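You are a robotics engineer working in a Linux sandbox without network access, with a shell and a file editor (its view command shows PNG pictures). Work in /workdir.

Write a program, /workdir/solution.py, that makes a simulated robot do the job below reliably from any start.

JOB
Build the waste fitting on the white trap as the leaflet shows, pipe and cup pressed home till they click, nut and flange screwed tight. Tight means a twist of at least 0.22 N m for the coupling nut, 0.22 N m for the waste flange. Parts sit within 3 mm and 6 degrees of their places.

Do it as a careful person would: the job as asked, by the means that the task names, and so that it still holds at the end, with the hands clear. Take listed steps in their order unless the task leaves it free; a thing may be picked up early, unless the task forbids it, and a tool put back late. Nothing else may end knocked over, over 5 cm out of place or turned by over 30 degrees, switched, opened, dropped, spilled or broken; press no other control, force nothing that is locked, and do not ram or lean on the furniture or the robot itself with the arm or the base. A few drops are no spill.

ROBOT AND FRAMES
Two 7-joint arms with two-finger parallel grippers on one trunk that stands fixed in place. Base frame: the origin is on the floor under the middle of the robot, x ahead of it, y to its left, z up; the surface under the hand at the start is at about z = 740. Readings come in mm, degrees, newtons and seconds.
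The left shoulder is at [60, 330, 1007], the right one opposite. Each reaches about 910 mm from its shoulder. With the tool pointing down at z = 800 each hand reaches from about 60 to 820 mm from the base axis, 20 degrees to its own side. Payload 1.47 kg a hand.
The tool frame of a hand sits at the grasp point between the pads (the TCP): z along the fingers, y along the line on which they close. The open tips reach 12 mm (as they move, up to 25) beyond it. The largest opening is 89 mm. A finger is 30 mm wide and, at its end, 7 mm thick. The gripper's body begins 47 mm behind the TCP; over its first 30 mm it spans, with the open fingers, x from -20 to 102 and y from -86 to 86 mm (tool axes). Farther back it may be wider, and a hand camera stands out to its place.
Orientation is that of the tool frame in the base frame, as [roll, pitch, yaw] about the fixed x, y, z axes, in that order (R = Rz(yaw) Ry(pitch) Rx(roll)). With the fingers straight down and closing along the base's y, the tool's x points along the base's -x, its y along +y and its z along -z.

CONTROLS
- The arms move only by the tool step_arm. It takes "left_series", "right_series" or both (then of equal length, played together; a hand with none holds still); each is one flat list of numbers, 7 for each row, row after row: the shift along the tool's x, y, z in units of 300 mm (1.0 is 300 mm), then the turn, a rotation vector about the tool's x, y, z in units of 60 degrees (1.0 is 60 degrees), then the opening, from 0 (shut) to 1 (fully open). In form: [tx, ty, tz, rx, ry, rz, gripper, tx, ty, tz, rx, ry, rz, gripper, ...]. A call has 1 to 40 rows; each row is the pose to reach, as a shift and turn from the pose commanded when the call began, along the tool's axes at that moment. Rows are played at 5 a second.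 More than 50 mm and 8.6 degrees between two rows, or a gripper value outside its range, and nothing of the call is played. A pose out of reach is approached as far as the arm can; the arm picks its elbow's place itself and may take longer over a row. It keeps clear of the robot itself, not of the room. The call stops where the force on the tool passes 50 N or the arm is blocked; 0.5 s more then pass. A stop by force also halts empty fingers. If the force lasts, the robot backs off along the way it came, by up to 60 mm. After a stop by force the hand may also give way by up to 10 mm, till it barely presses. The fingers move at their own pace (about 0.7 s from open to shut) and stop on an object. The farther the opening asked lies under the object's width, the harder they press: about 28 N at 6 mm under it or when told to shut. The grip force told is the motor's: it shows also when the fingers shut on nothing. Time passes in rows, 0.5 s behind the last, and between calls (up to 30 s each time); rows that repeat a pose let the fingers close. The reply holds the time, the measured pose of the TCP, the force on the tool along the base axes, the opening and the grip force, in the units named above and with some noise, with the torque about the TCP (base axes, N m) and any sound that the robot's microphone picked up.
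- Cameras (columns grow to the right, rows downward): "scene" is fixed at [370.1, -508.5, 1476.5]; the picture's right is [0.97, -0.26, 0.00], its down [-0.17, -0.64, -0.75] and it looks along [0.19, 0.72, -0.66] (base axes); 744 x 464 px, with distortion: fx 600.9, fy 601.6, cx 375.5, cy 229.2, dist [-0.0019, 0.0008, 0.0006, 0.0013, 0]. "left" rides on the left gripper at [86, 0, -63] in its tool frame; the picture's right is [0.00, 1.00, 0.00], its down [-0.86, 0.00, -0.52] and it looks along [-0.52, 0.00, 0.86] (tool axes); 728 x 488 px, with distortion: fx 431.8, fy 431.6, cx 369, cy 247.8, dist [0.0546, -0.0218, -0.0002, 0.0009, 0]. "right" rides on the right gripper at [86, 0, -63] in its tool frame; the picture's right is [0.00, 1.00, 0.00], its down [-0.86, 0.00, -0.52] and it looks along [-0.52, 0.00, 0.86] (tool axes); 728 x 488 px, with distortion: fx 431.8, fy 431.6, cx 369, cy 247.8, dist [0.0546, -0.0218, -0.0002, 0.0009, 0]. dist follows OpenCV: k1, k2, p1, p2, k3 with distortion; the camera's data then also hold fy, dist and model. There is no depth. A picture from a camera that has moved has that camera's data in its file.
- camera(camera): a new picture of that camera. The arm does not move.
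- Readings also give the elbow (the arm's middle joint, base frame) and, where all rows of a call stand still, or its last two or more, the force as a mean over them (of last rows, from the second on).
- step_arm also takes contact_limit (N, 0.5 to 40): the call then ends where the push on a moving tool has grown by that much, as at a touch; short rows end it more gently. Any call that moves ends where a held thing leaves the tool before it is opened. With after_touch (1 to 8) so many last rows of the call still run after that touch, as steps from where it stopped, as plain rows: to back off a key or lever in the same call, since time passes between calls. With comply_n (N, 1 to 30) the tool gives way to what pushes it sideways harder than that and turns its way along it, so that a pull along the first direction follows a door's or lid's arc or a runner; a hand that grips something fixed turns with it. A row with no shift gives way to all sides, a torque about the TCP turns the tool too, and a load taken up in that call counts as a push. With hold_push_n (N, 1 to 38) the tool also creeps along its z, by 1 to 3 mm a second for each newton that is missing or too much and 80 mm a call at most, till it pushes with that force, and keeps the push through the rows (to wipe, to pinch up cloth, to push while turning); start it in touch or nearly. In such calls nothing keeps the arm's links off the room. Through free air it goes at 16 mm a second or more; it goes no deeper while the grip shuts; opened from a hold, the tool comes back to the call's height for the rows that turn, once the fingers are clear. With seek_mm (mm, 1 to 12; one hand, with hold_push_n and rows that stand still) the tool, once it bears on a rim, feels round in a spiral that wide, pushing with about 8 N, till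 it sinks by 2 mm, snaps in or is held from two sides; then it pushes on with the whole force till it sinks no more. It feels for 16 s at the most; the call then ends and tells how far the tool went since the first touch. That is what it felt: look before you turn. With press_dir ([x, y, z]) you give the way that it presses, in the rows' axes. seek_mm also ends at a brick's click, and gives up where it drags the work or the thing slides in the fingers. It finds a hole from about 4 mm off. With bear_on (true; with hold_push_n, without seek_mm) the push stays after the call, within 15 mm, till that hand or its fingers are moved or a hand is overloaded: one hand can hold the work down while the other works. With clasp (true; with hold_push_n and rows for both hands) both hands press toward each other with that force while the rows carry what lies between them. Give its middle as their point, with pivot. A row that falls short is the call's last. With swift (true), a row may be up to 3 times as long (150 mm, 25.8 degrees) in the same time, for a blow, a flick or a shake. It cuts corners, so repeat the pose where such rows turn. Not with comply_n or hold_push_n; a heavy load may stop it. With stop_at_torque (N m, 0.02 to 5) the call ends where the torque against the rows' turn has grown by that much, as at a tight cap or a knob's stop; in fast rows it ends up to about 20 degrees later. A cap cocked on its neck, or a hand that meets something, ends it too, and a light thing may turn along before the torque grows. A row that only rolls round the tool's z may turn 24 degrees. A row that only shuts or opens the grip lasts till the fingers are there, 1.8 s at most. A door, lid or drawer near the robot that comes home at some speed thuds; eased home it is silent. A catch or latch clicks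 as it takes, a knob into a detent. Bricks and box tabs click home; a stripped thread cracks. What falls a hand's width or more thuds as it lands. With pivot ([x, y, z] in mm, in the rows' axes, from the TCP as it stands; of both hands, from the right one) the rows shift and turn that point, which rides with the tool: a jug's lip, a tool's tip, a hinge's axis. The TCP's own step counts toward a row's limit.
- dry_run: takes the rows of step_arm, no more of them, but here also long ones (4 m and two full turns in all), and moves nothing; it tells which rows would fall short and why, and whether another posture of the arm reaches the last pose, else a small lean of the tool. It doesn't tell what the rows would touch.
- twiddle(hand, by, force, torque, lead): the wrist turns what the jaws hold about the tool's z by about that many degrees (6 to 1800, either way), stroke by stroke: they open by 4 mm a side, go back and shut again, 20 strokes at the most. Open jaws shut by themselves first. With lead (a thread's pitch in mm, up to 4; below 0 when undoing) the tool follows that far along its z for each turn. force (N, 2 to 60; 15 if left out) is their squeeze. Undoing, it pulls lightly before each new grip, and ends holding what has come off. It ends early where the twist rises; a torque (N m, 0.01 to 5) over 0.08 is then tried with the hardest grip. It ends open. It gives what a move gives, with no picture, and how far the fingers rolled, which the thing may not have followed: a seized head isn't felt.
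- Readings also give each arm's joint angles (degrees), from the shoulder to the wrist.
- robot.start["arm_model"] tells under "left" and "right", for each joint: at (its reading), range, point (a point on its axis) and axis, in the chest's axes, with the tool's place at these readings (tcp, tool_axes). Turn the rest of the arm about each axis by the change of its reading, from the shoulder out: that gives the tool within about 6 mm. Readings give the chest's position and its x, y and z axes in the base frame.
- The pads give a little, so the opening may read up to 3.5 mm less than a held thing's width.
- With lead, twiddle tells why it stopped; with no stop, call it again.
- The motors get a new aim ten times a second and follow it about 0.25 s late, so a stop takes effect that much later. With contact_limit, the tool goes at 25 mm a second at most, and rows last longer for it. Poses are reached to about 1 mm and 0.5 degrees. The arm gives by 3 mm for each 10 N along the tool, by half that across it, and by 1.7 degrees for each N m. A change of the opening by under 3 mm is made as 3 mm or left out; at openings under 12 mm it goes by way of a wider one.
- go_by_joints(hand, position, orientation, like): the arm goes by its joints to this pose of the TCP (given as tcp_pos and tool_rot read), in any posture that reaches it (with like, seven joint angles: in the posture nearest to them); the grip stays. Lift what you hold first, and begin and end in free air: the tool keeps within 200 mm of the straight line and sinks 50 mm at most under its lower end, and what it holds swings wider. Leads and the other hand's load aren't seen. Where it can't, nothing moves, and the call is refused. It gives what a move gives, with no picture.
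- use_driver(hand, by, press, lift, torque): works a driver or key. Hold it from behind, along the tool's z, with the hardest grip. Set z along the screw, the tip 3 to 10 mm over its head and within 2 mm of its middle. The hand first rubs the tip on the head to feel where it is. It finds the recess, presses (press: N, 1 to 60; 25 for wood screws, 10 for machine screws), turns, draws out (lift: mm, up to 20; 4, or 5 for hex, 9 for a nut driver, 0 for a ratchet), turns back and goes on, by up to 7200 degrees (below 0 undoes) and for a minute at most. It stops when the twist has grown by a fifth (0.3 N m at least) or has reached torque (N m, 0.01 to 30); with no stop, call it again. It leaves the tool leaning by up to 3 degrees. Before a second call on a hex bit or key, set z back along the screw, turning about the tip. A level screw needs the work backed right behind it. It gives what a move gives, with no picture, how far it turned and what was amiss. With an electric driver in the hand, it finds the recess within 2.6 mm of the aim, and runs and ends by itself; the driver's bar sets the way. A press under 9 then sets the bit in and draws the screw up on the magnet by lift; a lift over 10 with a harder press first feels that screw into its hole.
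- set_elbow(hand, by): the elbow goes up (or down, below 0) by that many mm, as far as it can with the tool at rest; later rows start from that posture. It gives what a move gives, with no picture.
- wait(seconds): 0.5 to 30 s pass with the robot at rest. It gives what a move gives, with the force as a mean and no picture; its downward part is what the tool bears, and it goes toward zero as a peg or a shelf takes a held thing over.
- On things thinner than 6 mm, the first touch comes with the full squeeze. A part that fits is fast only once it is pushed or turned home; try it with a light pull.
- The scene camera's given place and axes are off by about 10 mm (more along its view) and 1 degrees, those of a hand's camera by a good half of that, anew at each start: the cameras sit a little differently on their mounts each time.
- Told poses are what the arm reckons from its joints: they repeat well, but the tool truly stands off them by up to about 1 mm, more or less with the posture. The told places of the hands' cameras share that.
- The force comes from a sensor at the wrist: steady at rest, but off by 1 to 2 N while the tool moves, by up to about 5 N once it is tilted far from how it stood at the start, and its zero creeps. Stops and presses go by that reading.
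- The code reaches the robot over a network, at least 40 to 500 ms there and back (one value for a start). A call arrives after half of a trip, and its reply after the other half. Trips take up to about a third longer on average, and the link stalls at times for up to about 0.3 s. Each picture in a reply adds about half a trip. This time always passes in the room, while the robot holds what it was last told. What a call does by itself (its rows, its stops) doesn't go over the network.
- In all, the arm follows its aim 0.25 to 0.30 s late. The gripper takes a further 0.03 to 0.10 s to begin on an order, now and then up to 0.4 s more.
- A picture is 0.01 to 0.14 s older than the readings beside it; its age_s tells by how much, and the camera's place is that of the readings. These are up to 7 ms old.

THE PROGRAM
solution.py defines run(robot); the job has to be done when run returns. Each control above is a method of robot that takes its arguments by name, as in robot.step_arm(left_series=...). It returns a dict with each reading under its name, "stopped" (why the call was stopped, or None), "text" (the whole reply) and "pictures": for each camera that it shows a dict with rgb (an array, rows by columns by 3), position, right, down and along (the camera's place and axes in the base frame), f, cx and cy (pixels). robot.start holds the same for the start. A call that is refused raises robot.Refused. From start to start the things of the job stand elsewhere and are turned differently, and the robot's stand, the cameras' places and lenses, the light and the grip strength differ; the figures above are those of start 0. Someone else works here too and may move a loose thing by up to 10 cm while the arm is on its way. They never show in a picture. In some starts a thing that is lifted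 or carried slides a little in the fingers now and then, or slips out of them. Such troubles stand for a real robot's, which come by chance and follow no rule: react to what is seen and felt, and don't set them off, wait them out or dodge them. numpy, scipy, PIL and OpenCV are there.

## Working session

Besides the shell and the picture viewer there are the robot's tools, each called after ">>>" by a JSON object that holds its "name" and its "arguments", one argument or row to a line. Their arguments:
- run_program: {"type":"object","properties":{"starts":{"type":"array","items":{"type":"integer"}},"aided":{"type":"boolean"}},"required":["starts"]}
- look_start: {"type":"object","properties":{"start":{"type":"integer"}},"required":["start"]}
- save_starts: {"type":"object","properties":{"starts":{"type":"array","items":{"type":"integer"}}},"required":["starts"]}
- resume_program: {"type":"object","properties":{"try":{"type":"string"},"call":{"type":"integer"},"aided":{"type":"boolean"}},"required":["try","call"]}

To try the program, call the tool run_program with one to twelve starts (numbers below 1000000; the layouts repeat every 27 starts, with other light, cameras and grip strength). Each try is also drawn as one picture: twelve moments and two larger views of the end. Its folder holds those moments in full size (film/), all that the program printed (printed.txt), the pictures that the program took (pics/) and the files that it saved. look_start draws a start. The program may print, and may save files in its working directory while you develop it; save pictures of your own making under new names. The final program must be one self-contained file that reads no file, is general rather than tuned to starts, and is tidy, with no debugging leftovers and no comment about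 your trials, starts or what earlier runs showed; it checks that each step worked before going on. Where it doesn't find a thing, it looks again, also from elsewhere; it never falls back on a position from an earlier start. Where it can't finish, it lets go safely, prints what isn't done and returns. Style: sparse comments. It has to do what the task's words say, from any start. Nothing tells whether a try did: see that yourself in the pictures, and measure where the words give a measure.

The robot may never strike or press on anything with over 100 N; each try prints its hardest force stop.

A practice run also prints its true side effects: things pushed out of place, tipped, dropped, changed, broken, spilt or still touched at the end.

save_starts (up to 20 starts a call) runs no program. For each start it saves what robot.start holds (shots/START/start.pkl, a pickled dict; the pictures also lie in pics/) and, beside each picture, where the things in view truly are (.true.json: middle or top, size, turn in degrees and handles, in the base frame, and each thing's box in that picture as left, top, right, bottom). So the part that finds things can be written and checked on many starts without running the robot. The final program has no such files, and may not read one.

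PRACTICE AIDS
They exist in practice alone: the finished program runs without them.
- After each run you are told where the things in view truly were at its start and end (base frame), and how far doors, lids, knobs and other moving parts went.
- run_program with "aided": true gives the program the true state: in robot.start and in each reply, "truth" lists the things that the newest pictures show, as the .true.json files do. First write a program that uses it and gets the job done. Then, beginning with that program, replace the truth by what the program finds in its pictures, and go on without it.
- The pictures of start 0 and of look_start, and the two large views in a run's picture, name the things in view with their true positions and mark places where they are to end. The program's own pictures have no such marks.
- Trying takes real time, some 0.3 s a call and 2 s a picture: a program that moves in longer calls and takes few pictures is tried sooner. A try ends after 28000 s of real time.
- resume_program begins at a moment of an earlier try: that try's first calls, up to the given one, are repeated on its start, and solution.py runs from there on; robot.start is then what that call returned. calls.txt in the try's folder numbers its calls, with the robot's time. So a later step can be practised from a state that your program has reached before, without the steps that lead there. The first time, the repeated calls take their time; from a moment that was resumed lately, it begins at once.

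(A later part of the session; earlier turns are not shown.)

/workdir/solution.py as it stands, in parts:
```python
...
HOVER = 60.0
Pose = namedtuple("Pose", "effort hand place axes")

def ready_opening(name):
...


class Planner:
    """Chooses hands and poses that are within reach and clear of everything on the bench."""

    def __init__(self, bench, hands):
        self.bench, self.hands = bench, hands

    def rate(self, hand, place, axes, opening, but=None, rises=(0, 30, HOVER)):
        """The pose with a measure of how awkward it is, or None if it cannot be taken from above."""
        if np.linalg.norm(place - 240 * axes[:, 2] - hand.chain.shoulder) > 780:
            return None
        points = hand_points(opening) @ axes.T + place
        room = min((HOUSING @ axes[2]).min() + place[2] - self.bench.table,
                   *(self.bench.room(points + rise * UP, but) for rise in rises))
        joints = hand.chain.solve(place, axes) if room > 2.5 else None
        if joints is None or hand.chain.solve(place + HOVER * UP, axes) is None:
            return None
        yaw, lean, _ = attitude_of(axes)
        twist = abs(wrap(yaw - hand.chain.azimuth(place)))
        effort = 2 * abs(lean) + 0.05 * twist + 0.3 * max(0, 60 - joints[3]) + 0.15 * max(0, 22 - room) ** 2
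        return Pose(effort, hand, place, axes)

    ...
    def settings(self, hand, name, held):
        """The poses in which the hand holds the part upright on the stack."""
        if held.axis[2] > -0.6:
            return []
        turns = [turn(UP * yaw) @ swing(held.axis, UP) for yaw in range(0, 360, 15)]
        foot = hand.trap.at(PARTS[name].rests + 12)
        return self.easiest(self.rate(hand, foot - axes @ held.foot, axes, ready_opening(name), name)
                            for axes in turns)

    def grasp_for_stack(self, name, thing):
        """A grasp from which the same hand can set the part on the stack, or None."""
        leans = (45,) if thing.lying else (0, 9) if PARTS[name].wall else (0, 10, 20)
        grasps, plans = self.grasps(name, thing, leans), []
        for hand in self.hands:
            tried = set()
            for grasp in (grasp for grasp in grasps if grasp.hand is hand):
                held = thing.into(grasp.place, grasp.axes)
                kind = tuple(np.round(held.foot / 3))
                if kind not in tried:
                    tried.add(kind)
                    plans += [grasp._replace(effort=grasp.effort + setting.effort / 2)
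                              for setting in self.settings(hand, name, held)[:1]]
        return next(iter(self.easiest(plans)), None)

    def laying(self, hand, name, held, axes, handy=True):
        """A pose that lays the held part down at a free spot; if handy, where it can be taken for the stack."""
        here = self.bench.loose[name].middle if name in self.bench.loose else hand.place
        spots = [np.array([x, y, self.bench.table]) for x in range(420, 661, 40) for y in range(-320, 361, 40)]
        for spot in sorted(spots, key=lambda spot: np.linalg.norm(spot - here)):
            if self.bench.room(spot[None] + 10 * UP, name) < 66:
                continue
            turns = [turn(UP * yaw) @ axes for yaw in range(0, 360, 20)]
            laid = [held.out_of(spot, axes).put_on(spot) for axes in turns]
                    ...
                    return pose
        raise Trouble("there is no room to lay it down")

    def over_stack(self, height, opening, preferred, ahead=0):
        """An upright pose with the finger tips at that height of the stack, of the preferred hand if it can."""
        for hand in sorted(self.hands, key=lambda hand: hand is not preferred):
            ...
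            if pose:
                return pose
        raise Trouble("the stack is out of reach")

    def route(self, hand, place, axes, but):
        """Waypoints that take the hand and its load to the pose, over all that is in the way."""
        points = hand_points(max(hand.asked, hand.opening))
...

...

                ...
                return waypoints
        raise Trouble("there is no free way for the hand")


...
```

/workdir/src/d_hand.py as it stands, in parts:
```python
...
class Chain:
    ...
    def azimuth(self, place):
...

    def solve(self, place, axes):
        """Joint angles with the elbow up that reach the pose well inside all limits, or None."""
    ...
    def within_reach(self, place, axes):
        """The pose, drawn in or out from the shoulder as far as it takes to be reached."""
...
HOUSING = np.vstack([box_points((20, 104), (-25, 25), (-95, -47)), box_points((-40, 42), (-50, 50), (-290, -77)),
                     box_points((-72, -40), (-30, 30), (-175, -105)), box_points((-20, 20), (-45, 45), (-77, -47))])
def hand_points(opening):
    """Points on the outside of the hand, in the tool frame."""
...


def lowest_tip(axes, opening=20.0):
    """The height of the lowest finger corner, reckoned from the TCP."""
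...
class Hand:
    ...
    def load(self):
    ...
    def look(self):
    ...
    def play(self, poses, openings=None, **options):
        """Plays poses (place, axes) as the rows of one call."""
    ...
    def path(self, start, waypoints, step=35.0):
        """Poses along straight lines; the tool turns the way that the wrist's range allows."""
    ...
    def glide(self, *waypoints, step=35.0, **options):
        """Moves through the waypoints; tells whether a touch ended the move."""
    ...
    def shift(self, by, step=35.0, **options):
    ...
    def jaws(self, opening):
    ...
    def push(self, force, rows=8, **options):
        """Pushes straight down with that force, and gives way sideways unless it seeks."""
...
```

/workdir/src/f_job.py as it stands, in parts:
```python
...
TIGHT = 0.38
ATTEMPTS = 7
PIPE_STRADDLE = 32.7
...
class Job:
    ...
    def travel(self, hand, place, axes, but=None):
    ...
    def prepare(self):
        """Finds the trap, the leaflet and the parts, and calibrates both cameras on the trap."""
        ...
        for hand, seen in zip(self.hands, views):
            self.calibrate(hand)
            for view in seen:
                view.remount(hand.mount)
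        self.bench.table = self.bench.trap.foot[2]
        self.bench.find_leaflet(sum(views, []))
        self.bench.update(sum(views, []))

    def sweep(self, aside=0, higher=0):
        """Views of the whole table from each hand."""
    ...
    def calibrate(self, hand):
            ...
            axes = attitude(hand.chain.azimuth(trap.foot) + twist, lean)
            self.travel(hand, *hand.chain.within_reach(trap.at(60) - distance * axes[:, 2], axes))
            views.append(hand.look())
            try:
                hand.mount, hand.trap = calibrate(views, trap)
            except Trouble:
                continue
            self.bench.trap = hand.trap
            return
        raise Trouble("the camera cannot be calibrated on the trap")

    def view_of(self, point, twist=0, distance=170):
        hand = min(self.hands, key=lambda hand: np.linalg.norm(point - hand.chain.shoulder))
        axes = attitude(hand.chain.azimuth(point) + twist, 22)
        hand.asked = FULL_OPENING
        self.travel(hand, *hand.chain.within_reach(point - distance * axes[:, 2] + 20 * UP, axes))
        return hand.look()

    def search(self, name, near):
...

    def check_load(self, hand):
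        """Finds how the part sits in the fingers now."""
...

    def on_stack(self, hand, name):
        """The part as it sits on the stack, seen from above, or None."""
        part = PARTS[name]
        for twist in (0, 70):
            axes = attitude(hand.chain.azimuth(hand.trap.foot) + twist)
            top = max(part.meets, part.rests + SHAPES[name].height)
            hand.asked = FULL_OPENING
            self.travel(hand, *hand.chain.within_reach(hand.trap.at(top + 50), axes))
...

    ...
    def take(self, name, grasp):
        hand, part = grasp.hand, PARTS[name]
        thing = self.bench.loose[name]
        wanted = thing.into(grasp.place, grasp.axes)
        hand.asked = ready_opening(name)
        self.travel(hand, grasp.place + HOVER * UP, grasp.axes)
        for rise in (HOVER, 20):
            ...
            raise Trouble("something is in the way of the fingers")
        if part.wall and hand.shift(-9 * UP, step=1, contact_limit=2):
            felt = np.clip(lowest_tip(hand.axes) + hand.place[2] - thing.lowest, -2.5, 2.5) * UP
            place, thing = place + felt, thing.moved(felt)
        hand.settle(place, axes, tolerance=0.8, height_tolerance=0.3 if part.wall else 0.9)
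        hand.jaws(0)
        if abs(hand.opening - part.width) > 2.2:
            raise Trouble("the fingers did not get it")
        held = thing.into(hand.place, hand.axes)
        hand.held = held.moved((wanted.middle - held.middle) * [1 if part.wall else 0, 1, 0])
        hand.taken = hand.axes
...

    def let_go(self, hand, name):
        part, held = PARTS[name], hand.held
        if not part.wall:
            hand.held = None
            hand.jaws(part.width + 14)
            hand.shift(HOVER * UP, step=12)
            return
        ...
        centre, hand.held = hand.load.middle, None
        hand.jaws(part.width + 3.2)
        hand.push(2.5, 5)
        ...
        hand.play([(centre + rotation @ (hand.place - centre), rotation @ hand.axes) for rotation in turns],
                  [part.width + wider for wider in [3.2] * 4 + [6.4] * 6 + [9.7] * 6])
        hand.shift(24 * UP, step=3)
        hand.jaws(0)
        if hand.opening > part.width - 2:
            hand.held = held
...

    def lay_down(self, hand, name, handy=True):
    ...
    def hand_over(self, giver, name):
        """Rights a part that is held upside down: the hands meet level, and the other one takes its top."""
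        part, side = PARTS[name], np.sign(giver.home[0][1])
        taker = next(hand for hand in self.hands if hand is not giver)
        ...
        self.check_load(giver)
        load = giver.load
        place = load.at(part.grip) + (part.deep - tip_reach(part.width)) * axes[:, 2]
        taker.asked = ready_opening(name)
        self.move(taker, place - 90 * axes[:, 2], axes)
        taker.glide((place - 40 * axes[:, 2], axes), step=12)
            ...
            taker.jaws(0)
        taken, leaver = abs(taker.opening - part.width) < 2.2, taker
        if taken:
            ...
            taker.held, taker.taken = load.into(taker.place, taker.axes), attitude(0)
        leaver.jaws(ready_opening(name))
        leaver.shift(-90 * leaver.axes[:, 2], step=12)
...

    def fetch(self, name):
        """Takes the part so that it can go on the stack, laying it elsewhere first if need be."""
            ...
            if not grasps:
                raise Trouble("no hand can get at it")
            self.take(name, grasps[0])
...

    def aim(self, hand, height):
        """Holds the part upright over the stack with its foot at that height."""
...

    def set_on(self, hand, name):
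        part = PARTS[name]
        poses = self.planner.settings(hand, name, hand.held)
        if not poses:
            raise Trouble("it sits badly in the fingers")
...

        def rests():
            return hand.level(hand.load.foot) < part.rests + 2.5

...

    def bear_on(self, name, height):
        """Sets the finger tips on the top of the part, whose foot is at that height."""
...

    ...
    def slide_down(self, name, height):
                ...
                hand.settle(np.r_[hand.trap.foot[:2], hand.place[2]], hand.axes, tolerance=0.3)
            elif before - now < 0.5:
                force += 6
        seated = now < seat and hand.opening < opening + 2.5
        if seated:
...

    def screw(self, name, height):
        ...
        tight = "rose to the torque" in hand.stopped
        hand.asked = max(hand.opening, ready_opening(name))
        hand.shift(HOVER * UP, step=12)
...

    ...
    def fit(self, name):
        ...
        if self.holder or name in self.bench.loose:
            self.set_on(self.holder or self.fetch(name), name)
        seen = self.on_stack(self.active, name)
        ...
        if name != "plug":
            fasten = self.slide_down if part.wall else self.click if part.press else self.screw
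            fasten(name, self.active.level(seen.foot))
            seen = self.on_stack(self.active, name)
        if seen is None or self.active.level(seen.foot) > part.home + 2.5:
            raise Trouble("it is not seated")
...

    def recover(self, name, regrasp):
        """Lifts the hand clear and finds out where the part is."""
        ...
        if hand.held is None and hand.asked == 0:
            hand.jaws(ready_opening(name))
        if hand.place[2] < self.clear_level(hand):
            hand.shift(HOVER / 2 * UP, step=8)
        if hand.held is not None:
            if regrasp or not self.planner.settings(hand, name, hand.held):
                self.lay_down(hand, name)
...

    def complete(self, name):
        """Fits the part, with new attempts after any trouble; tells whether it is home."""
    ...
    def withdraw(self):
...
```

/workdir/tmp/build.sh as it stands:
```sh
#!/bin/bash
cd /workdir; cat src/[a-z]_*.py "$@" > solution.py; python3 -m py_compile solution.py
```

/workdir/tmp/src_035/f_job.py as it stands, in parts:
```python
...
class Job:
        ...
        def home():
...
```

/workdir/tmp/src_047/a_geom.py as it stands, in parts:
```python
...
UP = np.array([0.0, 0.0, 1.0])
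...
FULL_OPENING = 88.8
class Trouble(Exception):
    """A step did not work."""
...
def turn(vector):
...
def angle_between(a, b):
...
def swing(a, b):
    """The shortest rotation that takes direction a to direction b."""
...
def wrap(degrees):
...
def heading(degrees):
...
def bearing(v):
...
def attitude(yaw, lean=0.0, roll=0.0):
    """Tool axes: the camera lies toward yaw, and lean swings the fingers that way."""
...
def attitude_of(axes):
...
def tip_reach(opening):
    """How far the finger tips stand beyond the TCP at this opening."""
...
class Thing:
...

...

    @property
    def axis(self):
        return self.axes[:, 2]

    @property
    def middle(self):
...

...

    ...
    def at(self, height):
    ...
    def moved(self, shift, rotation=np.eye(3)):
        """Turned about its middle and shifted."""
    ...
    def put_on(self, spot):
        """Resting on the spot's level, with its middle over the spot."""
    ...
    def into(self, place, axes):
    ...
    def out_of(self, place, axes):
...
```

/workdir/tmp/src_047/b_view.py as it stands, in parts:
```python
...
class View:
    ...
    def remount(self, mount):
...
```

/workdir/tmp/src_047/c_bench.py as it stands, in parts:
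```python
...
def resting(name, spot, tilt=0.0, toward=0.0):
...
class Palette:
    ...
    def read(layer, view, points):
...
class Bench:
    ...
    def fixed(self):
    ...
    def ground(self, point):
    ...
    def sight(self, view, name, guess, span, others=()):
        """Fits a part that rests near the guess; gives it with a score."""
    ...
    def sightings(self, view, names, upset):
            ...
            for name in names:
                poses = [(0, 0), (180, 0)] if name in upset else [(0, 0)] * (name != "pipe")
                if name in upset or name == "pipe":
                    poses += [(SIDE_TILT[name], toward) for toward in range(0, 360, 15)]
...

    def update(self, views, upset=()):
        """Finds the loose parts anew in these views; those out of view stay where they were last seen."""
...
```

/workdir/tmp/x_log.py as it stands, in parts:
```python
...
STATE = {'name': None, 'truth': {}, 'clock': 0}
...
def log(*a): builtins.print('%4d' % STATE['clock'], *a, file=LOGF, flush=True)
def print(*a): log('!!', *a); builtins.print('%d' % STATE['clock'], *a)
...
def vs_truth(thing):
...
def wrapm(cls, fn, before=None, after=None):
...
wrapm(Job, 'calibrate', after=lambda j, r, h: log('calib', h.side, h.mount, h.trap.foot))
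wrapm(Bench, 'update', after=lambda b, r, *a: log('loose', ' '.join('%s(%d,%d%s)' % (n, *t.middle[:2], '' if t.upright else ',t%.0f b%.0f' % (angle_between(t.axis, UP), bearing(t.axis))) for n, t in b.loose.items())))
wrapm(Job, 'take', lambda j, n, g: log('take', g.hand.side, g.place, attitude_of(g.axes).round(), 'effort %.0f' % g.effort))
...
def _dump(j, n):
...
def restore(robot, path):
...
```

```bash
cd /workdir && cat > src/e_plan.py <<'E'


# ---------------------------------------------------------------- planning

class Grip(namedtuple("Grip", "width at deep wall", defaults=[0])):
    """width: the jaws' reading on the part; at: where along its axis it is taken; deep: how far the tips pass
    that point; wall: for a ring taken by its wall, how far the TCP stands off its axis."""

    @property
    def ready(self):
        return self.width + (12 if self.wall else 15)

    def place(self, thing, axes):
        return thing.at(self.at) + (self.deep - tip_reach(self.width)) * axes[:, 2]


# grip, stem: how the part is taken, and how when it stands on its head.
# meets, enters, rests, home: its foot's height over the table where it meets the stack, where it is past every
# rim, where it is let go, and when it is seated. press: the opening at which the finger tips bear on its top.
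Part = namedtuple("Part", "grip stem meets enters rests home press")
PARTS = {
    "pipe": Part(Grip(31.4, 52, 12), Grip(31.4, 18, 12), 92.5, 0, 67, 66, 21),
    "seal": Part(Grip(11.9, 4, 0, 13.9), None, 138, 0, 136.5, 92.3, 33.8),
    "nut": Part(Grip(49.7, 13, 9), Grip(49.7, 9, 9), 138, 118, 89.5, 82.5, None),
    "cup": Part(Grip(54.3, 38, 15), Grip(45.6, 24, 9), 138, 135, 124.4, 123, 39),
    "gasket": Part(Grip(9.2, 4, 0, 23.3), None, 168, 0, 166.5, 163, 45),
    "flange": Part(Grip(58.3, 24, 13), Grip(38.6, 8, 8), 172, 165, 158.8, 152, None),
    "plug": Part(Grip(39.7, 24, 9), Grip(29.7, 8, 8), 180, 177, 171, 160, None),
}
HOVER = 60.0
NUDGE = 50.0
Pose = namedtuple("Pose", "effort hand place axes")


def grip_on(name, thing):
    return PARTS[name].stem if thing.upended else PARTS[name].grip


class Planner:
    """Chooses hands and poses that are within reach and clear of everything on the bench."""

    def __init__(self, bench, hands):
        self.bench, self.hands = bench, hands

    def rate(self, hand, place, axes, opening, but=None, rises=(0, 30, HOVER)):
        """The pose with a measure of how awkward it is, or None if it cannot be taken from above."""
        if np.linalg.norm(place - 240 * axes[:, 2] - hand.chain.shoulder) > 780:
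            return None
        points = hand_points(opening) @ axes.T + place
        room = min((HOUSING @ axes[2]).min() + place[2] - self.bench.table,
                   self.bench.room(np.vstack([points + rise * UP for rise in rises]), but))
        joints = hand.chain.solve(place, axes) if room > 2.5 else None
        if joints is None or hand.chain.solve(place + HOVER * UP, axes) is None:
            return None
        yaw, lean, roll = attitude_of(axes)
        twist = abs(wrap(yaw - hand.chain.azimuth(place)))
        effort = 2 * np.hypot(lean, roll) + 0.05 * twist + 0.3 * max(0, 60 - joints[3]) + 0.15 * max(0, 22 - room) ** 2
        return Pose(effort, hand, place, axes)

    @staticmethod
    def easiest(poses):
        return sorted(filter(None, poses), key=lambda pose: pose.effort)

    def grasps(self, name, thing, leans, rolls=(0,)):
        grip, poses = grip_on(name, thing), []
        yaws = (bearing(thing.axis), bearing(-thing.axis)) if thing.lying else range(0, 360, 15)
        for yaw, lean, roll, aside, hand in product(yaws, leans, rolls, {grip.wall, -grip.wall}, self.hands):
            axes = attitude(yaw, lean, roll)
            place = grip.place(thing, axes) + aside * axes[:, 1]
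            for clear in (2,) if grip.wall else (2, 8.5):
                place[2] = max(place[2], thing.lowest + clear - lowest_tip(axes, grip.ready))
                if pose := self.rate(hand, place, axes, grip.ready, name):
                    poses.append(pose)
                    break
        return self.easiest(poses)

    def settings(self, hand, name, held):
        """The poses in which the hand holds the part upright on the stack."""
        if held.axis[2] > -0.6:
            return []
        turns = [turn(UP * yaw) @ swing(held.axis, UP) for yaw in range(0, 360, 15)]
        foot = hand.trap.at(PARTS[name].rests + 12)
        return self.easiest(self.rate(hand, foot - axes @ held.foot, axes, PARTS[name].grip.ready, name)
                            for axes in turns)

    def grasp_for_stack(self, name, thing):
        """A grasp from which the same hand can set the part on the stack, or None."""
        ring = PARTS[name].grip.wall
        if thing.upended or ring and thing.lying:
            return None
        grasps, plans = self.grasps(name, thing, (45, 32) if thing.lying else (0, 9) if ring else (0, 10, 20)), []
        for hand in self.hands:
            tried = set()
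            for grasp in (grasp for grasp in grasps if grasp.hand is hand):
                held = thing.into(grasp.place, grasp.axes)
                kind = tuple(np.round(held.foot / 3))
                if kind not in tried:
                    tried.add(kind)
                    plans += [grasp._replace(effort=grasp.effort + setting.effort)
                              for setting in self.settings(hand, name, held)[:1]]
        return next(iter(self.easiest(plans)), None)

    def any_grasp(self, name, thing):
        if PARTS[name].grip.wall:
            grasps = [] if thing.lying else self.grasps(name, thing, (0, 9, 18))
        else:
            grasps = self.grasps(name, thing, (0, 10, 20, 30, -15))
        return next(iter(grasps), None)

    def nudging(self, name, thing):
        """A pose beside the part, and a way along which shut fingers push it into the open."""
        points, plans = thing.world(thing.shape.points), []
        ways = [bearing(thing.axis) + a for a in (0, 180)] if thing.lying else range(0, 360, 20)
        for way in map(heading, ways):
            rooms = [self.bench.room(points + 6 * UP + share * NUDGE * way, name) for share in (0, 0.3, 0.6, 1)]
            if min(rooms) < min(rooms[0], 3) - 1 or thing.middle[0] + NUDGE * way[0] < 330:
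                continue
            for twist, lean, clear, hand in product(range(0, 360, 45), (0, 25), (3, 8), self.hands):
                axes = attitude(bearing(way) + twist, lean)
                tips = hand_points(0)[:40] @ axes.T
                spot = thing.middle - (np.max((thing.middle - points) @ way) + np.ptp(tips @ way) / 2 + 8) * way
                place = np.r_[(spot - tips.mean(0))[:2], thing.lowest + clear - lowest_tip(axes, 0)]
                start = self.rate(hand, place, axes, 0)
                if start and self.rate(hand, place + NUDGE * way, axes, 0, name):
                    plans.append((start.effort + 2 * clear - 4 * rooms[-1], start, way))
        if not plans:
            raise Trouble("no hand can get at it")
        return min(plans, key=lambda plan: plan[0])[1:]

    def laying(self, hand, name, held, axes, handy=True):
        """A pose that lays the held part down at a free spot; if handy, where it can be taken for the stack."""
        spots = [np.array([x, y, self.bench.table]) for x in range(420, 661, 40) for y in range(-320, 361, 40)]
        for spot in sorted(spots, key=lambda spot: np.linalg.norm(spot - hand.place)):
            if self.bench.room(spot[None] + 10 * UP, name) < 66:
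                continue
            turns = [turn(UP * yaw) @ axes for yaw in range(0, 360, 20)]
            laid = [held.out_of(spot, axes).put_on(spot) for axes in turns]
            poses = self.easiest(self.rate(hand, thing.foot - axes @ held.foot, axes, hand.opening + 15, name)
                                 for thing, axes in zip(laid, turns))
            for pose in poses[:8 if laid[0].lying else 1]:
                thing = held.out_of(pose.place, pose.axes)
                if not handy or all(self.grasp_for_stack(name, thing.moved(6 * heading(a))) for a in (0, 120, 240)):
                    return pose
        if handy:
            return self.laying(hand, name, held, axes, False)
        raise Trouble("there is no room to lay it down")

    def over_stack(self, height, opening, preferred, ahead=0):
        """An upright pose with the finger tips at that height of the stack, of the preferred hand if it can."""
        for hand in sorted(self.hands, key=lambda hand: hand is not preferred):
            pose = self.rate(hand, hand.trap.at(height + tip_reach(opening)),
                             attitude(hand.chain.azimuth(hand.trap.foot) + ahead), opening, rises=(HOVER,))
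            if pose:
                return pose
        raise Trouble("the stack is out of reach")

    def route(self, hand, place, axes, but):
        """Waypoints that take the hand and its load to the pose, over all that is in the way."""
        points = hand_points(max(hand.asked, hand.opening))
        if hand.held is not None:
            points = np.vstack([points, hand.held.world(hand.held.shape.points)])

        def room(pose):
            world = points @ pose[1].T + pose[0]
            return min(self.bench.room(world, but), world[:, 2].min() - self.bench.table)

        start, goal = (hand.place, hand.axes), (place, axes)
        needed = min(18, room(start) - 1, room(goal) - 1)
        for level in np.arange(max(hand.place[2], place[2]), 1180, 20):
            first, last = (hand.chain.within_reach(np.r_[end[:2], level], turned) for end, turned in (start, goal))
            across = [hand.chain.within_reach(*pose) for pose in hand.path(first, [last])[2:-1:3]] + [last]
            waypoints = [first, *across, goal]
            if (min(map(room, hand.path(first, across, 12))) >= 18
                    and min(map(room, hand.path(start, waypoints, 12))) >= needed):
                return waypoints
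        raise Trouble("there is no free way for the hand")
E
python3 - <<'E'
p='/workdir/src/a_geom.py'; s=open(p).read()
s=s.replace('''    @property
    def upright(self):
        return self.axis[2] > 0.8
''','''    @property
    def upended(self):
        return self.axis[2] < -0.8
''')
open(p,'w').write(s)
p='/workdir/tmp/x_log.py'; s=open(p).read()
s=s.replace("'' if t.upright else","'' if t.axis[2] > .8 else")
open(p,'w').write(s)
p='/workdir/src/c_bench.py'; s=open(p).read()
s=s.replace('''poses = [(0, 0), (180, 0)] if name in upset else [(0, 0)] * (name != "pipe")
''','''poses = [(0, 0)] * (name in upset or name != "pipe")
                if name in upset and name not in ("seal", "gasket"):
                    poses.append((180, 0))
''')
open(p,'w').write(s)
E
grep -n "upright" src/*.py | cut -c1-140
```

```text
src/e_plan.py:78:        """The poses in which the hand holds the part upright on the stack."""
src/e_plan.py:149:        """An upright pose with the finger tips at that height of the stack, of the preferred hand if it can."""
src/f_job.py:259:        """Holds the part upright over the stack with its foot at that height."""
```

```bash
cd /workdir && python3 - <<'E'
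p='src/f_job.py'; s=open(p).read()
def sub(a,b):
    global s
    assert s.count(a)==1,(s.count(a),a)
    s=s.replace(a,b)
def between(a,b,new):
    global s
    i=s.index(a); j=s.index(b,i); s=s[:i]+new+s[j:]
sub("ATTEMPTS = 7","ATTEMPTS = 12")
sub('''            self.calibrate(hand)
            for view in seen:
                view.remount(hand.mount)
''','''            self.calibrate(hand)
            for view in seen:
                view.remount(hand.mount)
        self.bench.trap = self.hands[0].trap.moved((self.hands[1].trap.foot - self.hands[0].trap.foot) / 2)
''')
sub('''            self.travel(hand, *hand.chain.within_reach(trap.at(60) - distance * axes[:, 2], axes))
            views.append(hand.look())
''','''            views.append(self.look_from(hand, trap.at(60) - distance * axes[:, 2], axes))
''')
sub('''                hand.mount, hand.trap = calibrate(views, trap)
            except Trouble:
                continue
            self.bench.trap = hand.trap
            return
''','''                hand.mount, hand.trap = calibrate(views, trap)
                return
            except Trouble:
                continue
''')
between("    def view_of(","    def check_load(",'''    def look_from(self, hand, place, axes):
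        """A view from that pose, or from as near to it as reach and room allow."""
        place, axes = hand.chain.within_reach(place, axes)
        while self.bench.room(hand_points(FULL_OPENING) @ axes.T + place) < 22:
            place, axes = hand.chain.within_reach(place + 15 * UP, axes)
        hand.asked = FULL_OPENING
        self.travel(hand, place, axes)
        return hand.look()

    def nearest_hand(self, point):
        return min(self.hands, key=lambda hand: np.linalg.norm(point - hand.chain.shoulder))

    def views_around(self, point, twists, distance):
        hand, spot = self.nearest_hand(point), self.bench.ground(point)
        attitudes = [attitude(hand.chain.azimuth(spot) + twist, 22) for twist in twists]
        return [self.look_from(hand, spot - distance * axes[:, 2], axes) for axes in attitudes]

    def search(self, name, near):
        """Looks for a part around the point, and then over the whole table."""
        self.bench.loose.pop(name, None)
        for looks in range(2 * (near is None), 4):
            if looks < 2:
                views = self.views_around(near, ((0,), (70, -70))[looks], 220 + 60 * looks)
            else:
                self.withdraw()
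                views = sum(self.sweep(50 * (looks - 2), 50 * (looks - 2)), [])
                self.upset.add(name)
            self.bench.update(views, self.upset)
            if name in self.bench.loose:
                if name in self.upset and PARTS[name].stem:
                    self.tell_ends(name)
                return
        raise Trouble("it is not to be found")

    def tell_ends(self, name):
        """Looks aslant at a part that may have fallen, to be sure which of its ends is which."""
        thing = self.bench.loose[name]
        spot, tilt, toward = self.bench.ground(thing.middle), angle_between(thing.axis, UP), bearing(thing.axis)
        reverse = resting(name, spot, tilt if thing.lying else 180 - tilt, toward + 180)
        hand = self.nearest_hand(spot)
        azimuth = hand.chain.azimuth(spot)
        view = self.look_from(hand, spot + 85 * UP, attitude(azimuth + wrap(2 * (toward - azimuth)) / 2 * thing.lying))
        seen, score = max((self.bench.sight(view, name, guess, 8, self.bench.fixed()) for guess in (thing, reverse)),
                          key=lambda found: found[1])
        if score > 0.35:
            self.bench.loose[name] = seen

''')
sub('''            hand.asked = FULL_OPENING
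            self.travel(hand, *hand.chain.within_reach(hand.trap.at(top + 50), axes))
            view, others = hand.look(), self.bench.fixed()
''','''            view, others = self.look_from(hand, hand.trap.at(top + 50), axes), self.bench.fixed()
''')
# take
sub('''        hand, part = grasp.hand, PARTS[name]
        thing = self.bench.loose[name]
        wanted = thing.into(grasp.place, grasp.axes)
        hand.asked = ready_opening(name)
''','''        hand, thing = grasp.hand, self.bench.loose[name]
        grip, wanted = grip_on(name, thing), thing.into(grasp.place, grasp.axes)
        hand.asked = grip.ready
''')
sub("        if part.wall and hand.shift(-9 * UP","        if grip.wall and hand.shift(-9 * UP")
sub("height_tolerance=0.3 if part.wall else 0.9","height_tolerance=0.3 if grip.wall else 0.9")
sub('''        if abs(hand.opening - part.width) > 2.2:
            raise Trouble("the fingers did not get it")''','''        if abs(hand.opening - grip.width) > 2.2:
            raise Trouble("the fingers did not get it")''')
sub("[1 if part.wall else 0, 1, 0]","[1 if grip.wall else 0, 1, 0]")
sub('''        part, held = PARTS[name], hand.held
        if not part.wall:
            hand.held = None
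            hand.jaws(part.width + 14)
''','''        grip, held = PARTS[name].grip, hand.held
        if not grip.wall:
            hand.held = None
            hand.jaws(hand.opening + 14)
''')
sub("hand.jaws(part.width + 3.2)","hand.jaws(grip.width + 3.2)")
sub("[part.width + wider for","[grip.width + wider for")
sub("if hand.opening > part.width - 2:","if hand.opening > grip.width - 2:")
sub('''        part, side = PARTS[name], np.sign(giver.home[0][1])''','''        grip, side = PARTS[name].grip, np.sign(giver.home[0][1])''')
sub('''        load = giver.load
        place = load.at(part.grip) + (part.deep - tip_reach(part.width)) * axes[:, 2]
        taker.asked = ready_opening(name)
''','''        load, place = giver.load, grip.place(giver.load, axes)
        taker.asked = grip.ready
''')
sub("abs(taker.opening - part.width) < 2.2","abs(taker.opening - grip.width) < 2.2")
sub("leaver.jaws(ready_opening(name))","leaver.jaws(leaver.opening + 14)")
between("    def fetch(","    def aim(",'''    def nudge(self, name):
        pose, way = self.planner.nudging(name, self.bench.loose[name])
        hand = pose.hand
        hand.asked = 0
        self.travel(hand, pose.place + HOVER * UP, pose.axes)
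        if not hand.glide((pose.place, pose.axes), step=4, contact_limit=4):
            hand.shift(NUDGE * way, step=4, contact_limit=5)
            hand.shift(-6 * way)
        hand.shift(HOVER * UP, step=12)
        self.upset.add(name)
        self.search(name, self.bench.loose[name].middle + NUDGE / 2 * way)

    def fetch(self, name):
        """Gets the part into a hand that can set it on the stack; pushes, turns or re-lays it if need be."""
        for _ in range(8):
            hand = self.holder
            if hand is None:
                thing = self.bench.loose[name]
                grasp = self.planner.grasp_for_stack(name, thing) or self.planner.any_grasp(name, thing)
                self.take(name, grasp) if grasp else self.nudge(name)
            elif self.planner.settings(hand, name, hand.held):
                return hand
            elif hand.held.axis[2] > 0.8:
                self.hand_over(hand, name)
            else:
                self.lay_down(hand, name)
                self.search(name, self.bench.loose[name].middle)
        raise Trouble("it cannot be brought into a handy place")

''')
between("        poses = self.planner.settings(hand, name, hand.held)\n        if not poses","        def rests():",'''        axes = self.planner.settings(hand, name, hand.held)[0].axes
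        self.travel(hand, hand.trap.at(part.meets + 25) - axes @ hand.held.foot, axes)

''')
between("        def rests():","    def bear_on(",'''        def between(low, high):
            return low <= hand.level(hand.load.foot) < high

        for attempt in range(3):
            self.check_load(hand)
            self.aim(hand, part.meets + 10)
            self.check_load(hand)
            self.aim(hand, part.meets + 4)
            hand.shift((part.rests - part.meets - 12) * UP, step=1.5, contact_limit=3)
            if between(part.rests + 2.5, np.inf):
                hand.push(6)
                hand.push(1.5, 3)
                self.check_load(hand)
            if between(max(part.enters, part.rests + 2.5), np.inf) and attempt:
                hand.push(8, seek_mm=4)
                hand.push(1.5, 3)
            # What has entered and binds is pushed on; lifting it would pull the stack apart.
            for force in (6, 12, 18, 24, 30, 36):
                if between(part.rests + 2.5, part.enters):
                    hand.push(force)
                    hand.push(1.5, 3)
            if between(0, max(part.enters, part.rests + 2.5)):
                return self.let_go(hand, name)
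            hand.shift((hand.trap.at(part.meets + 20) - hand.load.foot) * UP, step=6)
        raise Trouble("it does not go on")

''')
sub('''            elif before - now < 0.5:
                force += 6
''','''            elif before - now < (1 if opening > PIPE_STRADDLE else 3):
                force += 3
''')
sub('''        part = PARTS[name]
        pose = self.planner.over_stack(height + part.grip - part.deep + 1, part.width, self.active, 65)
        hand = pose.hand
        hand.asked = ready_opening(name)
''','''        grip = PARTS[name].grip
        pose = self.planner.over_stack(height + grip.at - grip.deep + 1, grip.width, self.active, 65)
        hand = pose.hand
        hand.asked = grip.ready
''')
sub("hand.asked = max(hand.opening, ready_opening(name))","hand.asked = max(hand.opening, grip.ready)")
sub("self.set_on(self.holder or self.fetch(name), name)","self.set_on(self.fetch(name), name)")
sub("self.slide_down if part.wall else","self.slide_down if part.grip.wall else")
sub("> part.home + 2.5:","> part.home + 3.5:")
sub("            hand.jaws(ready_opening(name))\n        if hand.place","            hand.jaws(PARTS[name].grip.ready)\n        if hand.place")
sub("            if regrasp or not self.planner.settings(hand, name, hand.held):","            if regrasp:")
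open(p,'w').write(s)
p='src/e_plan.py'; s=open(p).read()
sub("Grip(9.2, 4, 0, 23.3)","Grip(9.2, 4, 0.6, 23.3)")
open(p,'w').write(s)
E
grep -n "ready_opening\|part.width\|part.wall\|view_of" src/*.py
cat > tmp/x_survey.py <<'E'

def run(robot):
    j = Job(robot)
    j.prepare()
    _dump(j, 'pipe')
    for h in j.hands:
        for twist, lean, distance in ((55, 12, 140), (-55, 12, 140)):
            axes = attitude(h.chain.azimuth(j.bench.trap.foot) + twist, lean)
            j.look_from(h, j.bench.trap.at(60) - distance * axes[:, 2], axes)
    builtins.print(j.hands[0].trap.foot, j.hands[1].trap.foot, len(j.bench.loose))
E
cat > tmp/x4.py <<'E'

def run(robot):
    j = restore(robot, '/workdir/runs/047_start4/state_flange.pkl')
    STATE['name'] = n = 'flange'
    j.upset.add(n); j.active = j.hands[1]
    j.recover(n, False) if j.bench.loose.pop(n) else 0
    print(j.complete(n))
E
tmp/build.sh tmp/x_log.py tmp/x4.py
```

```text
(no output)
```

>>> {"name": "resume_program", "arguments": {
  "try": "051_start4",
  "call": 334,
  "aided": true
}}

```text
start 4: the program ran to its end; ended at 783 s after 48 calls; force stops 0; side effects: none; picture: runs/052_start4/film.png
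truly, at the start (base frame, mm): pipe seal middle [575.0, 217.0, 744.0], turned -130.0 degrees; waste gasket middle [514.0, -177.0, 744.0], turned 122.0 degrees; basin plug middle [716.0, -178.0, 755.0], turned -174.0 degrees; tail pipe middle [589.0, 125.0, 756.0], turned 127.0 degrees; coupling nut middle [716.0, 96.0, 751.0], turned -170.0 degrees; waste cup middle [611.0, -172.0, 762.0], turned -142.0 degrees; waste flange middle [705.0, -384.0, 754.0], turned 136.0 degrees
truly, at the end (base frame, mm): waste gasket middle [600.0, -50.0, 908.0], turned 141.0 degrees; basin plug middle [716.0, -178.0, 755.0], turned -174.0 degrees; tail pipe middle [600.0, -50.0, 842.0], turned 61.0 degrees; coupling nut middle [600.0, -50.0, 833.0], turned 158.0 degrees; waste cup middle [600.0, -50.0, 886.0], turned -155.0 degrees; waste flange middle [600.0, -50.0, 906.0], turned 34.0 degrees; leaflet middle [903.0, -97.0, 873.0], turned -91.0 degrees
782 True
```

```bash
cd /workdir && cut -c1-220 runs/052_start4/log.txt; ls runs/052_start4/pics | grep png | tr '\n' ' '
```

```text
 628   >> ['heard: thud', 'stopped in row 7 (right hand): the held thing left the tool']
 628   >> ['heard: thud', 'stopped in row 7 (right hand): the held thing left the tool']
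 636   stack None 0.27 
 641 loose plug(715,-178)
 650 loose plug(714,-178) flange(789,-377)
 657 state flange after call 12
 657 == flange
 657 take right [ 788.3 -378.5  770.7] [ 0. 10.  0.] effort 48
 672   load [ 0.2 -0.  -0.1] turn 0.2 [0.76, 0.76] w 58.5 err [-0.3 -1.  -1.8] tilt 0/0
 677   load [-0.5  0.6  0.5] turn 0.1 [0.74, 0.74] w 58.5 err [-0.  -1.2 -1.6] tilt 1/0
 680   load [ 0.  -1.2  0.2] turn 0.4 [0.73, 0.74] w 58.5 err [ 0.3 -0.8 -1.7] tilt 1/0
 691   push 6  tips [  1.4   0.9 168.8] w 58.0 [0.8 1.4 4.4]
 693   load [-0.3  0.7 -0.6] turn 0.4 [0.78, 0.78] w 58.0 err [-0.1 -1.  -1.5] tilt 0/0
 693   let go r [599.  -51.6 928.7] [29.  9.  0.] w58.0 F[1.6 1.7 1.7] [ -0.6  -0.2 157.5]
 698   stack [ -0.9  -0.  157.1] 0.85 err [-0.4 -0.8 -1.8] tilt 0/0
 777   >> ['fingers rolled: 1078.0', 'strokes: 8', 'stopped: the twist at the wrist rose to the torque asked for']
 782   stack [ -0.9   0.  151.1] 0.87 err [-0.4 -0.8 -1.9] tilt 0/0
 782 !! True
381_right.png 383_right.png 386_right.png 388_right.png 390_right.png 392_right.png 394_right.png 396_right.png 403_right.png 406_right.png 410_right.png 419_right.png 423_right.png 430_right.png 
```

```bash
cd /workdir && cat > tmp/x_drop.py <<'E'

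def run(robot):
    import traceback
    j = Job(robot); j.prepare()
    rng = np.random.default_rng(int(abs(robot.start['left_tcp_pos'][0] * 10 + j.hands[0].mount[0] * 1000)))
    wrapm(Job, 'hand_over', lambda j, h, n: log('hand over'))
    wrapm(Job, 'nudge', lambda j, n: log('nudge'))
    wrapm(Job, 'tell_ends', lambda j, n: STATE.update(was=j.bench.loose[n]), lambda j, r, n: log('  ends turned %.0f' % angle_between(STATE['was'].axis, j.bench.loose[n].axis), STATE['sc'][-2:], vs_truth(j.bench.loose[n])))
    wrapm(Bench, 'sight', after=lambda b, r, *a: STATE.setdefault('sc', []).append(round(float(r[1]), 2)))
    out = []
    def get(name):
        for attempt in range(4):
            try:
                if attempt: j.recover(name, False)
                elif name not in j.bench.loose: j.search(name, None)
                hand = j.fetch(name)
                axes = j.planner.settings(hand, name, hand.held)[0].axes
                j.travel(hand, hand.trap.at(215) - axes @ hand.held.foot, axes)
                j.check_load(hand)
                return hand, attempt
            except (Trouble, robot.Refused) as e:
                log('!!', name, e)
                if name not in j.bench.loose: j.upset.add(name)
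        return None, attempt
    for name in DROPS:
        STATE['name'] = name; log('==', name)
        hand, n = get(name)
        if hand is None: out.append(name + ' FIRST FAIL'); break
        for rep in range(2):
            try:
                for _ in range(200):
                    spot = np.array([rng.uniform(440, 680), j.bench.trap.foot[1] + rng.uniform(-220, 220), 740 + rng.uniform(90, 170)])
                    axes = attitude(hand.chain.azimuth(spot) + rng.uniform(-60, 60), rng.uniform(35, 70), rng.uniform(-30, 30))
                    if np.hypot(*(spot - j.bench.trap.foot)[:2]) > 75 and j.planner.rate(hand, spot, axes, 88) and j.bench.room(np.r_[spot[:2], 750][None]) > 25: break
                j.travel(hand, spot, axes)
                hand.held = None; hand.asked = 88
                hand.play([(hand.place + 14 * k * heading(rng.uniform(0, 360)) * (k > 0) * 0, hand.axes) for k in range(4)])
                hand.shift(30 * UP)
            except (Trouble, robot.Refused) as e: log('!! in drop', e)
            j.upset.add(name); t0 = STATE['clock']
            try: j.search(name, hand.tips)
            except Trouble as e: log('!!', e)
            t = STATE['truth'].get(name); th = j.bench.loose.get(name)
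            log('landed', t and (t['centre'], t['tilt']))
            hand, n = get(name)
            tt = STATE['truth'].get(name)
            out.append('%s t%s/%s %s %ds' % (name, t and t['tilt'], th and round(angle_between(th.axis, UP)), 'FAIL' if hand is None else 'ok%d' % n if tt and tt['tilt'] < 8 else 'WRONG', STATE['clock'] - t0))
            if hand is None: break
        if hand is None: break
        try: j.lay_down(hand, name, False)
        except Trouble as e: log('!!', e); out.append('lay: %s' % e); break
    builtins.print(' | '.join(out))
E
echo "DROPS=['flange','plug','nut','cup']" > tmp/x4.py; tmp/build.sh tmp/x_log.py tmp/x_drop.py tmp/x4.py
```

```text
(no output)
```

>>> {"name": "run_program", "arguments": {
  "starts": [56,59],
  "aided": true
}}

```text
start 56: the program ran to its end; ended at 236 s after 97 calls; force stops 0; side effects: none; picture: runs/053_start56/film.png
truly, at the start (base frame, mm): pipe seal middle [701.0, 50.0, 744.0], turned -72.0 degrees; waste gasket middle [708.0, -374.0, 744.0], turned 71.0 degrees; basin plug middle [492.0, -305.0, 755.0], turned 12.0 degrees; tail pipe middle [661.0, 204.0, 756.0], turned -95.0 degrees; coupling nut middle [580.0, 91.0, 751.0], turned -126.0 degrees; waste cup middle [424.0, -49.0, 762.0], turned 36.0 degrees; waste flange middle [468.0, -154.0, 754.0], turned -161.0 degrees
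truly, at the end (base frame, mm): pipe seal middle [701.0, 50.0, 744.0], turned -72.0 degrees; waste gasket middle [708.0, -374.0, 744.0], turned 71.0 degrees; basin plug middle [492.0, -305.0, 755.0], turned 12.0 degrees; tail pipe middle [661.0, 204.0, 756.0], turned -95.0 degrees; coupling nut middle [580.0, 91.0, 751.0], turned -126.0 degrees; waste flange middle [663.0, 148.0, 763.0], turned -72.0 degrees; leaflet middle [859.0, -29.0, 873.0], turned -85.0 degrees; contact glue tube middle [940.0, 450.0, 815.0], turned -70.0 degrees
flange t0/0 FAIL 98s

start 59: the program ran to its end; ended at 1115 s after 521 calls; force stops 0; side effects: wa plug was dropped, not set down; picture: runs/053_start59/film.png
truly, at the start (base frame, mm): pipe seal middle [529.0, 21.0, 744.0], turned -159.0 degrees; waste gasket middle [589.0, -108.0, 744.0], turned -75.0 degrees; basin plug middle [693.0, -213.0, 755.0], turned 36.0 degrees; tail pipe middle [539.0, 245.0, 756.0], turned 52.0 degrees; coupling nut middle [747.0, 205.0, 751.0], turned -152.0 degrees; waste cup middle [666.0, 229.0, 762.0], turned -79.0 degrees; waste flange middle [499.0, 105.0, 754.0], turned 140.0 degrees
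truly, at the end (base frame, mm): pipe seal middle [529.0, 21.0, 744.0], turned -159.0 degrees; waste gasket middle [701.0, -51.0, 744.0], turned -73.0 degrees; basin plug middle [622.0, -119.0, 756.0], turned 133.0 degrees; tail pipe middle [536.0, 251.0, 756.0], turned 27.0 degrees; waste cup middle [666.0, 229.0, 762.0], turned -79.0 degrees; waste flange middle [501.0, 119.0, 754.0], turned -170.0 degrees
flange t0/0 ok0 24s | flange t180/180 ok0 61s | plug t0/0 ok0 30s | plug t75/76 ok2 141s | nut t0/0 ok0 25s | nut t90/None FAIL 615s
```

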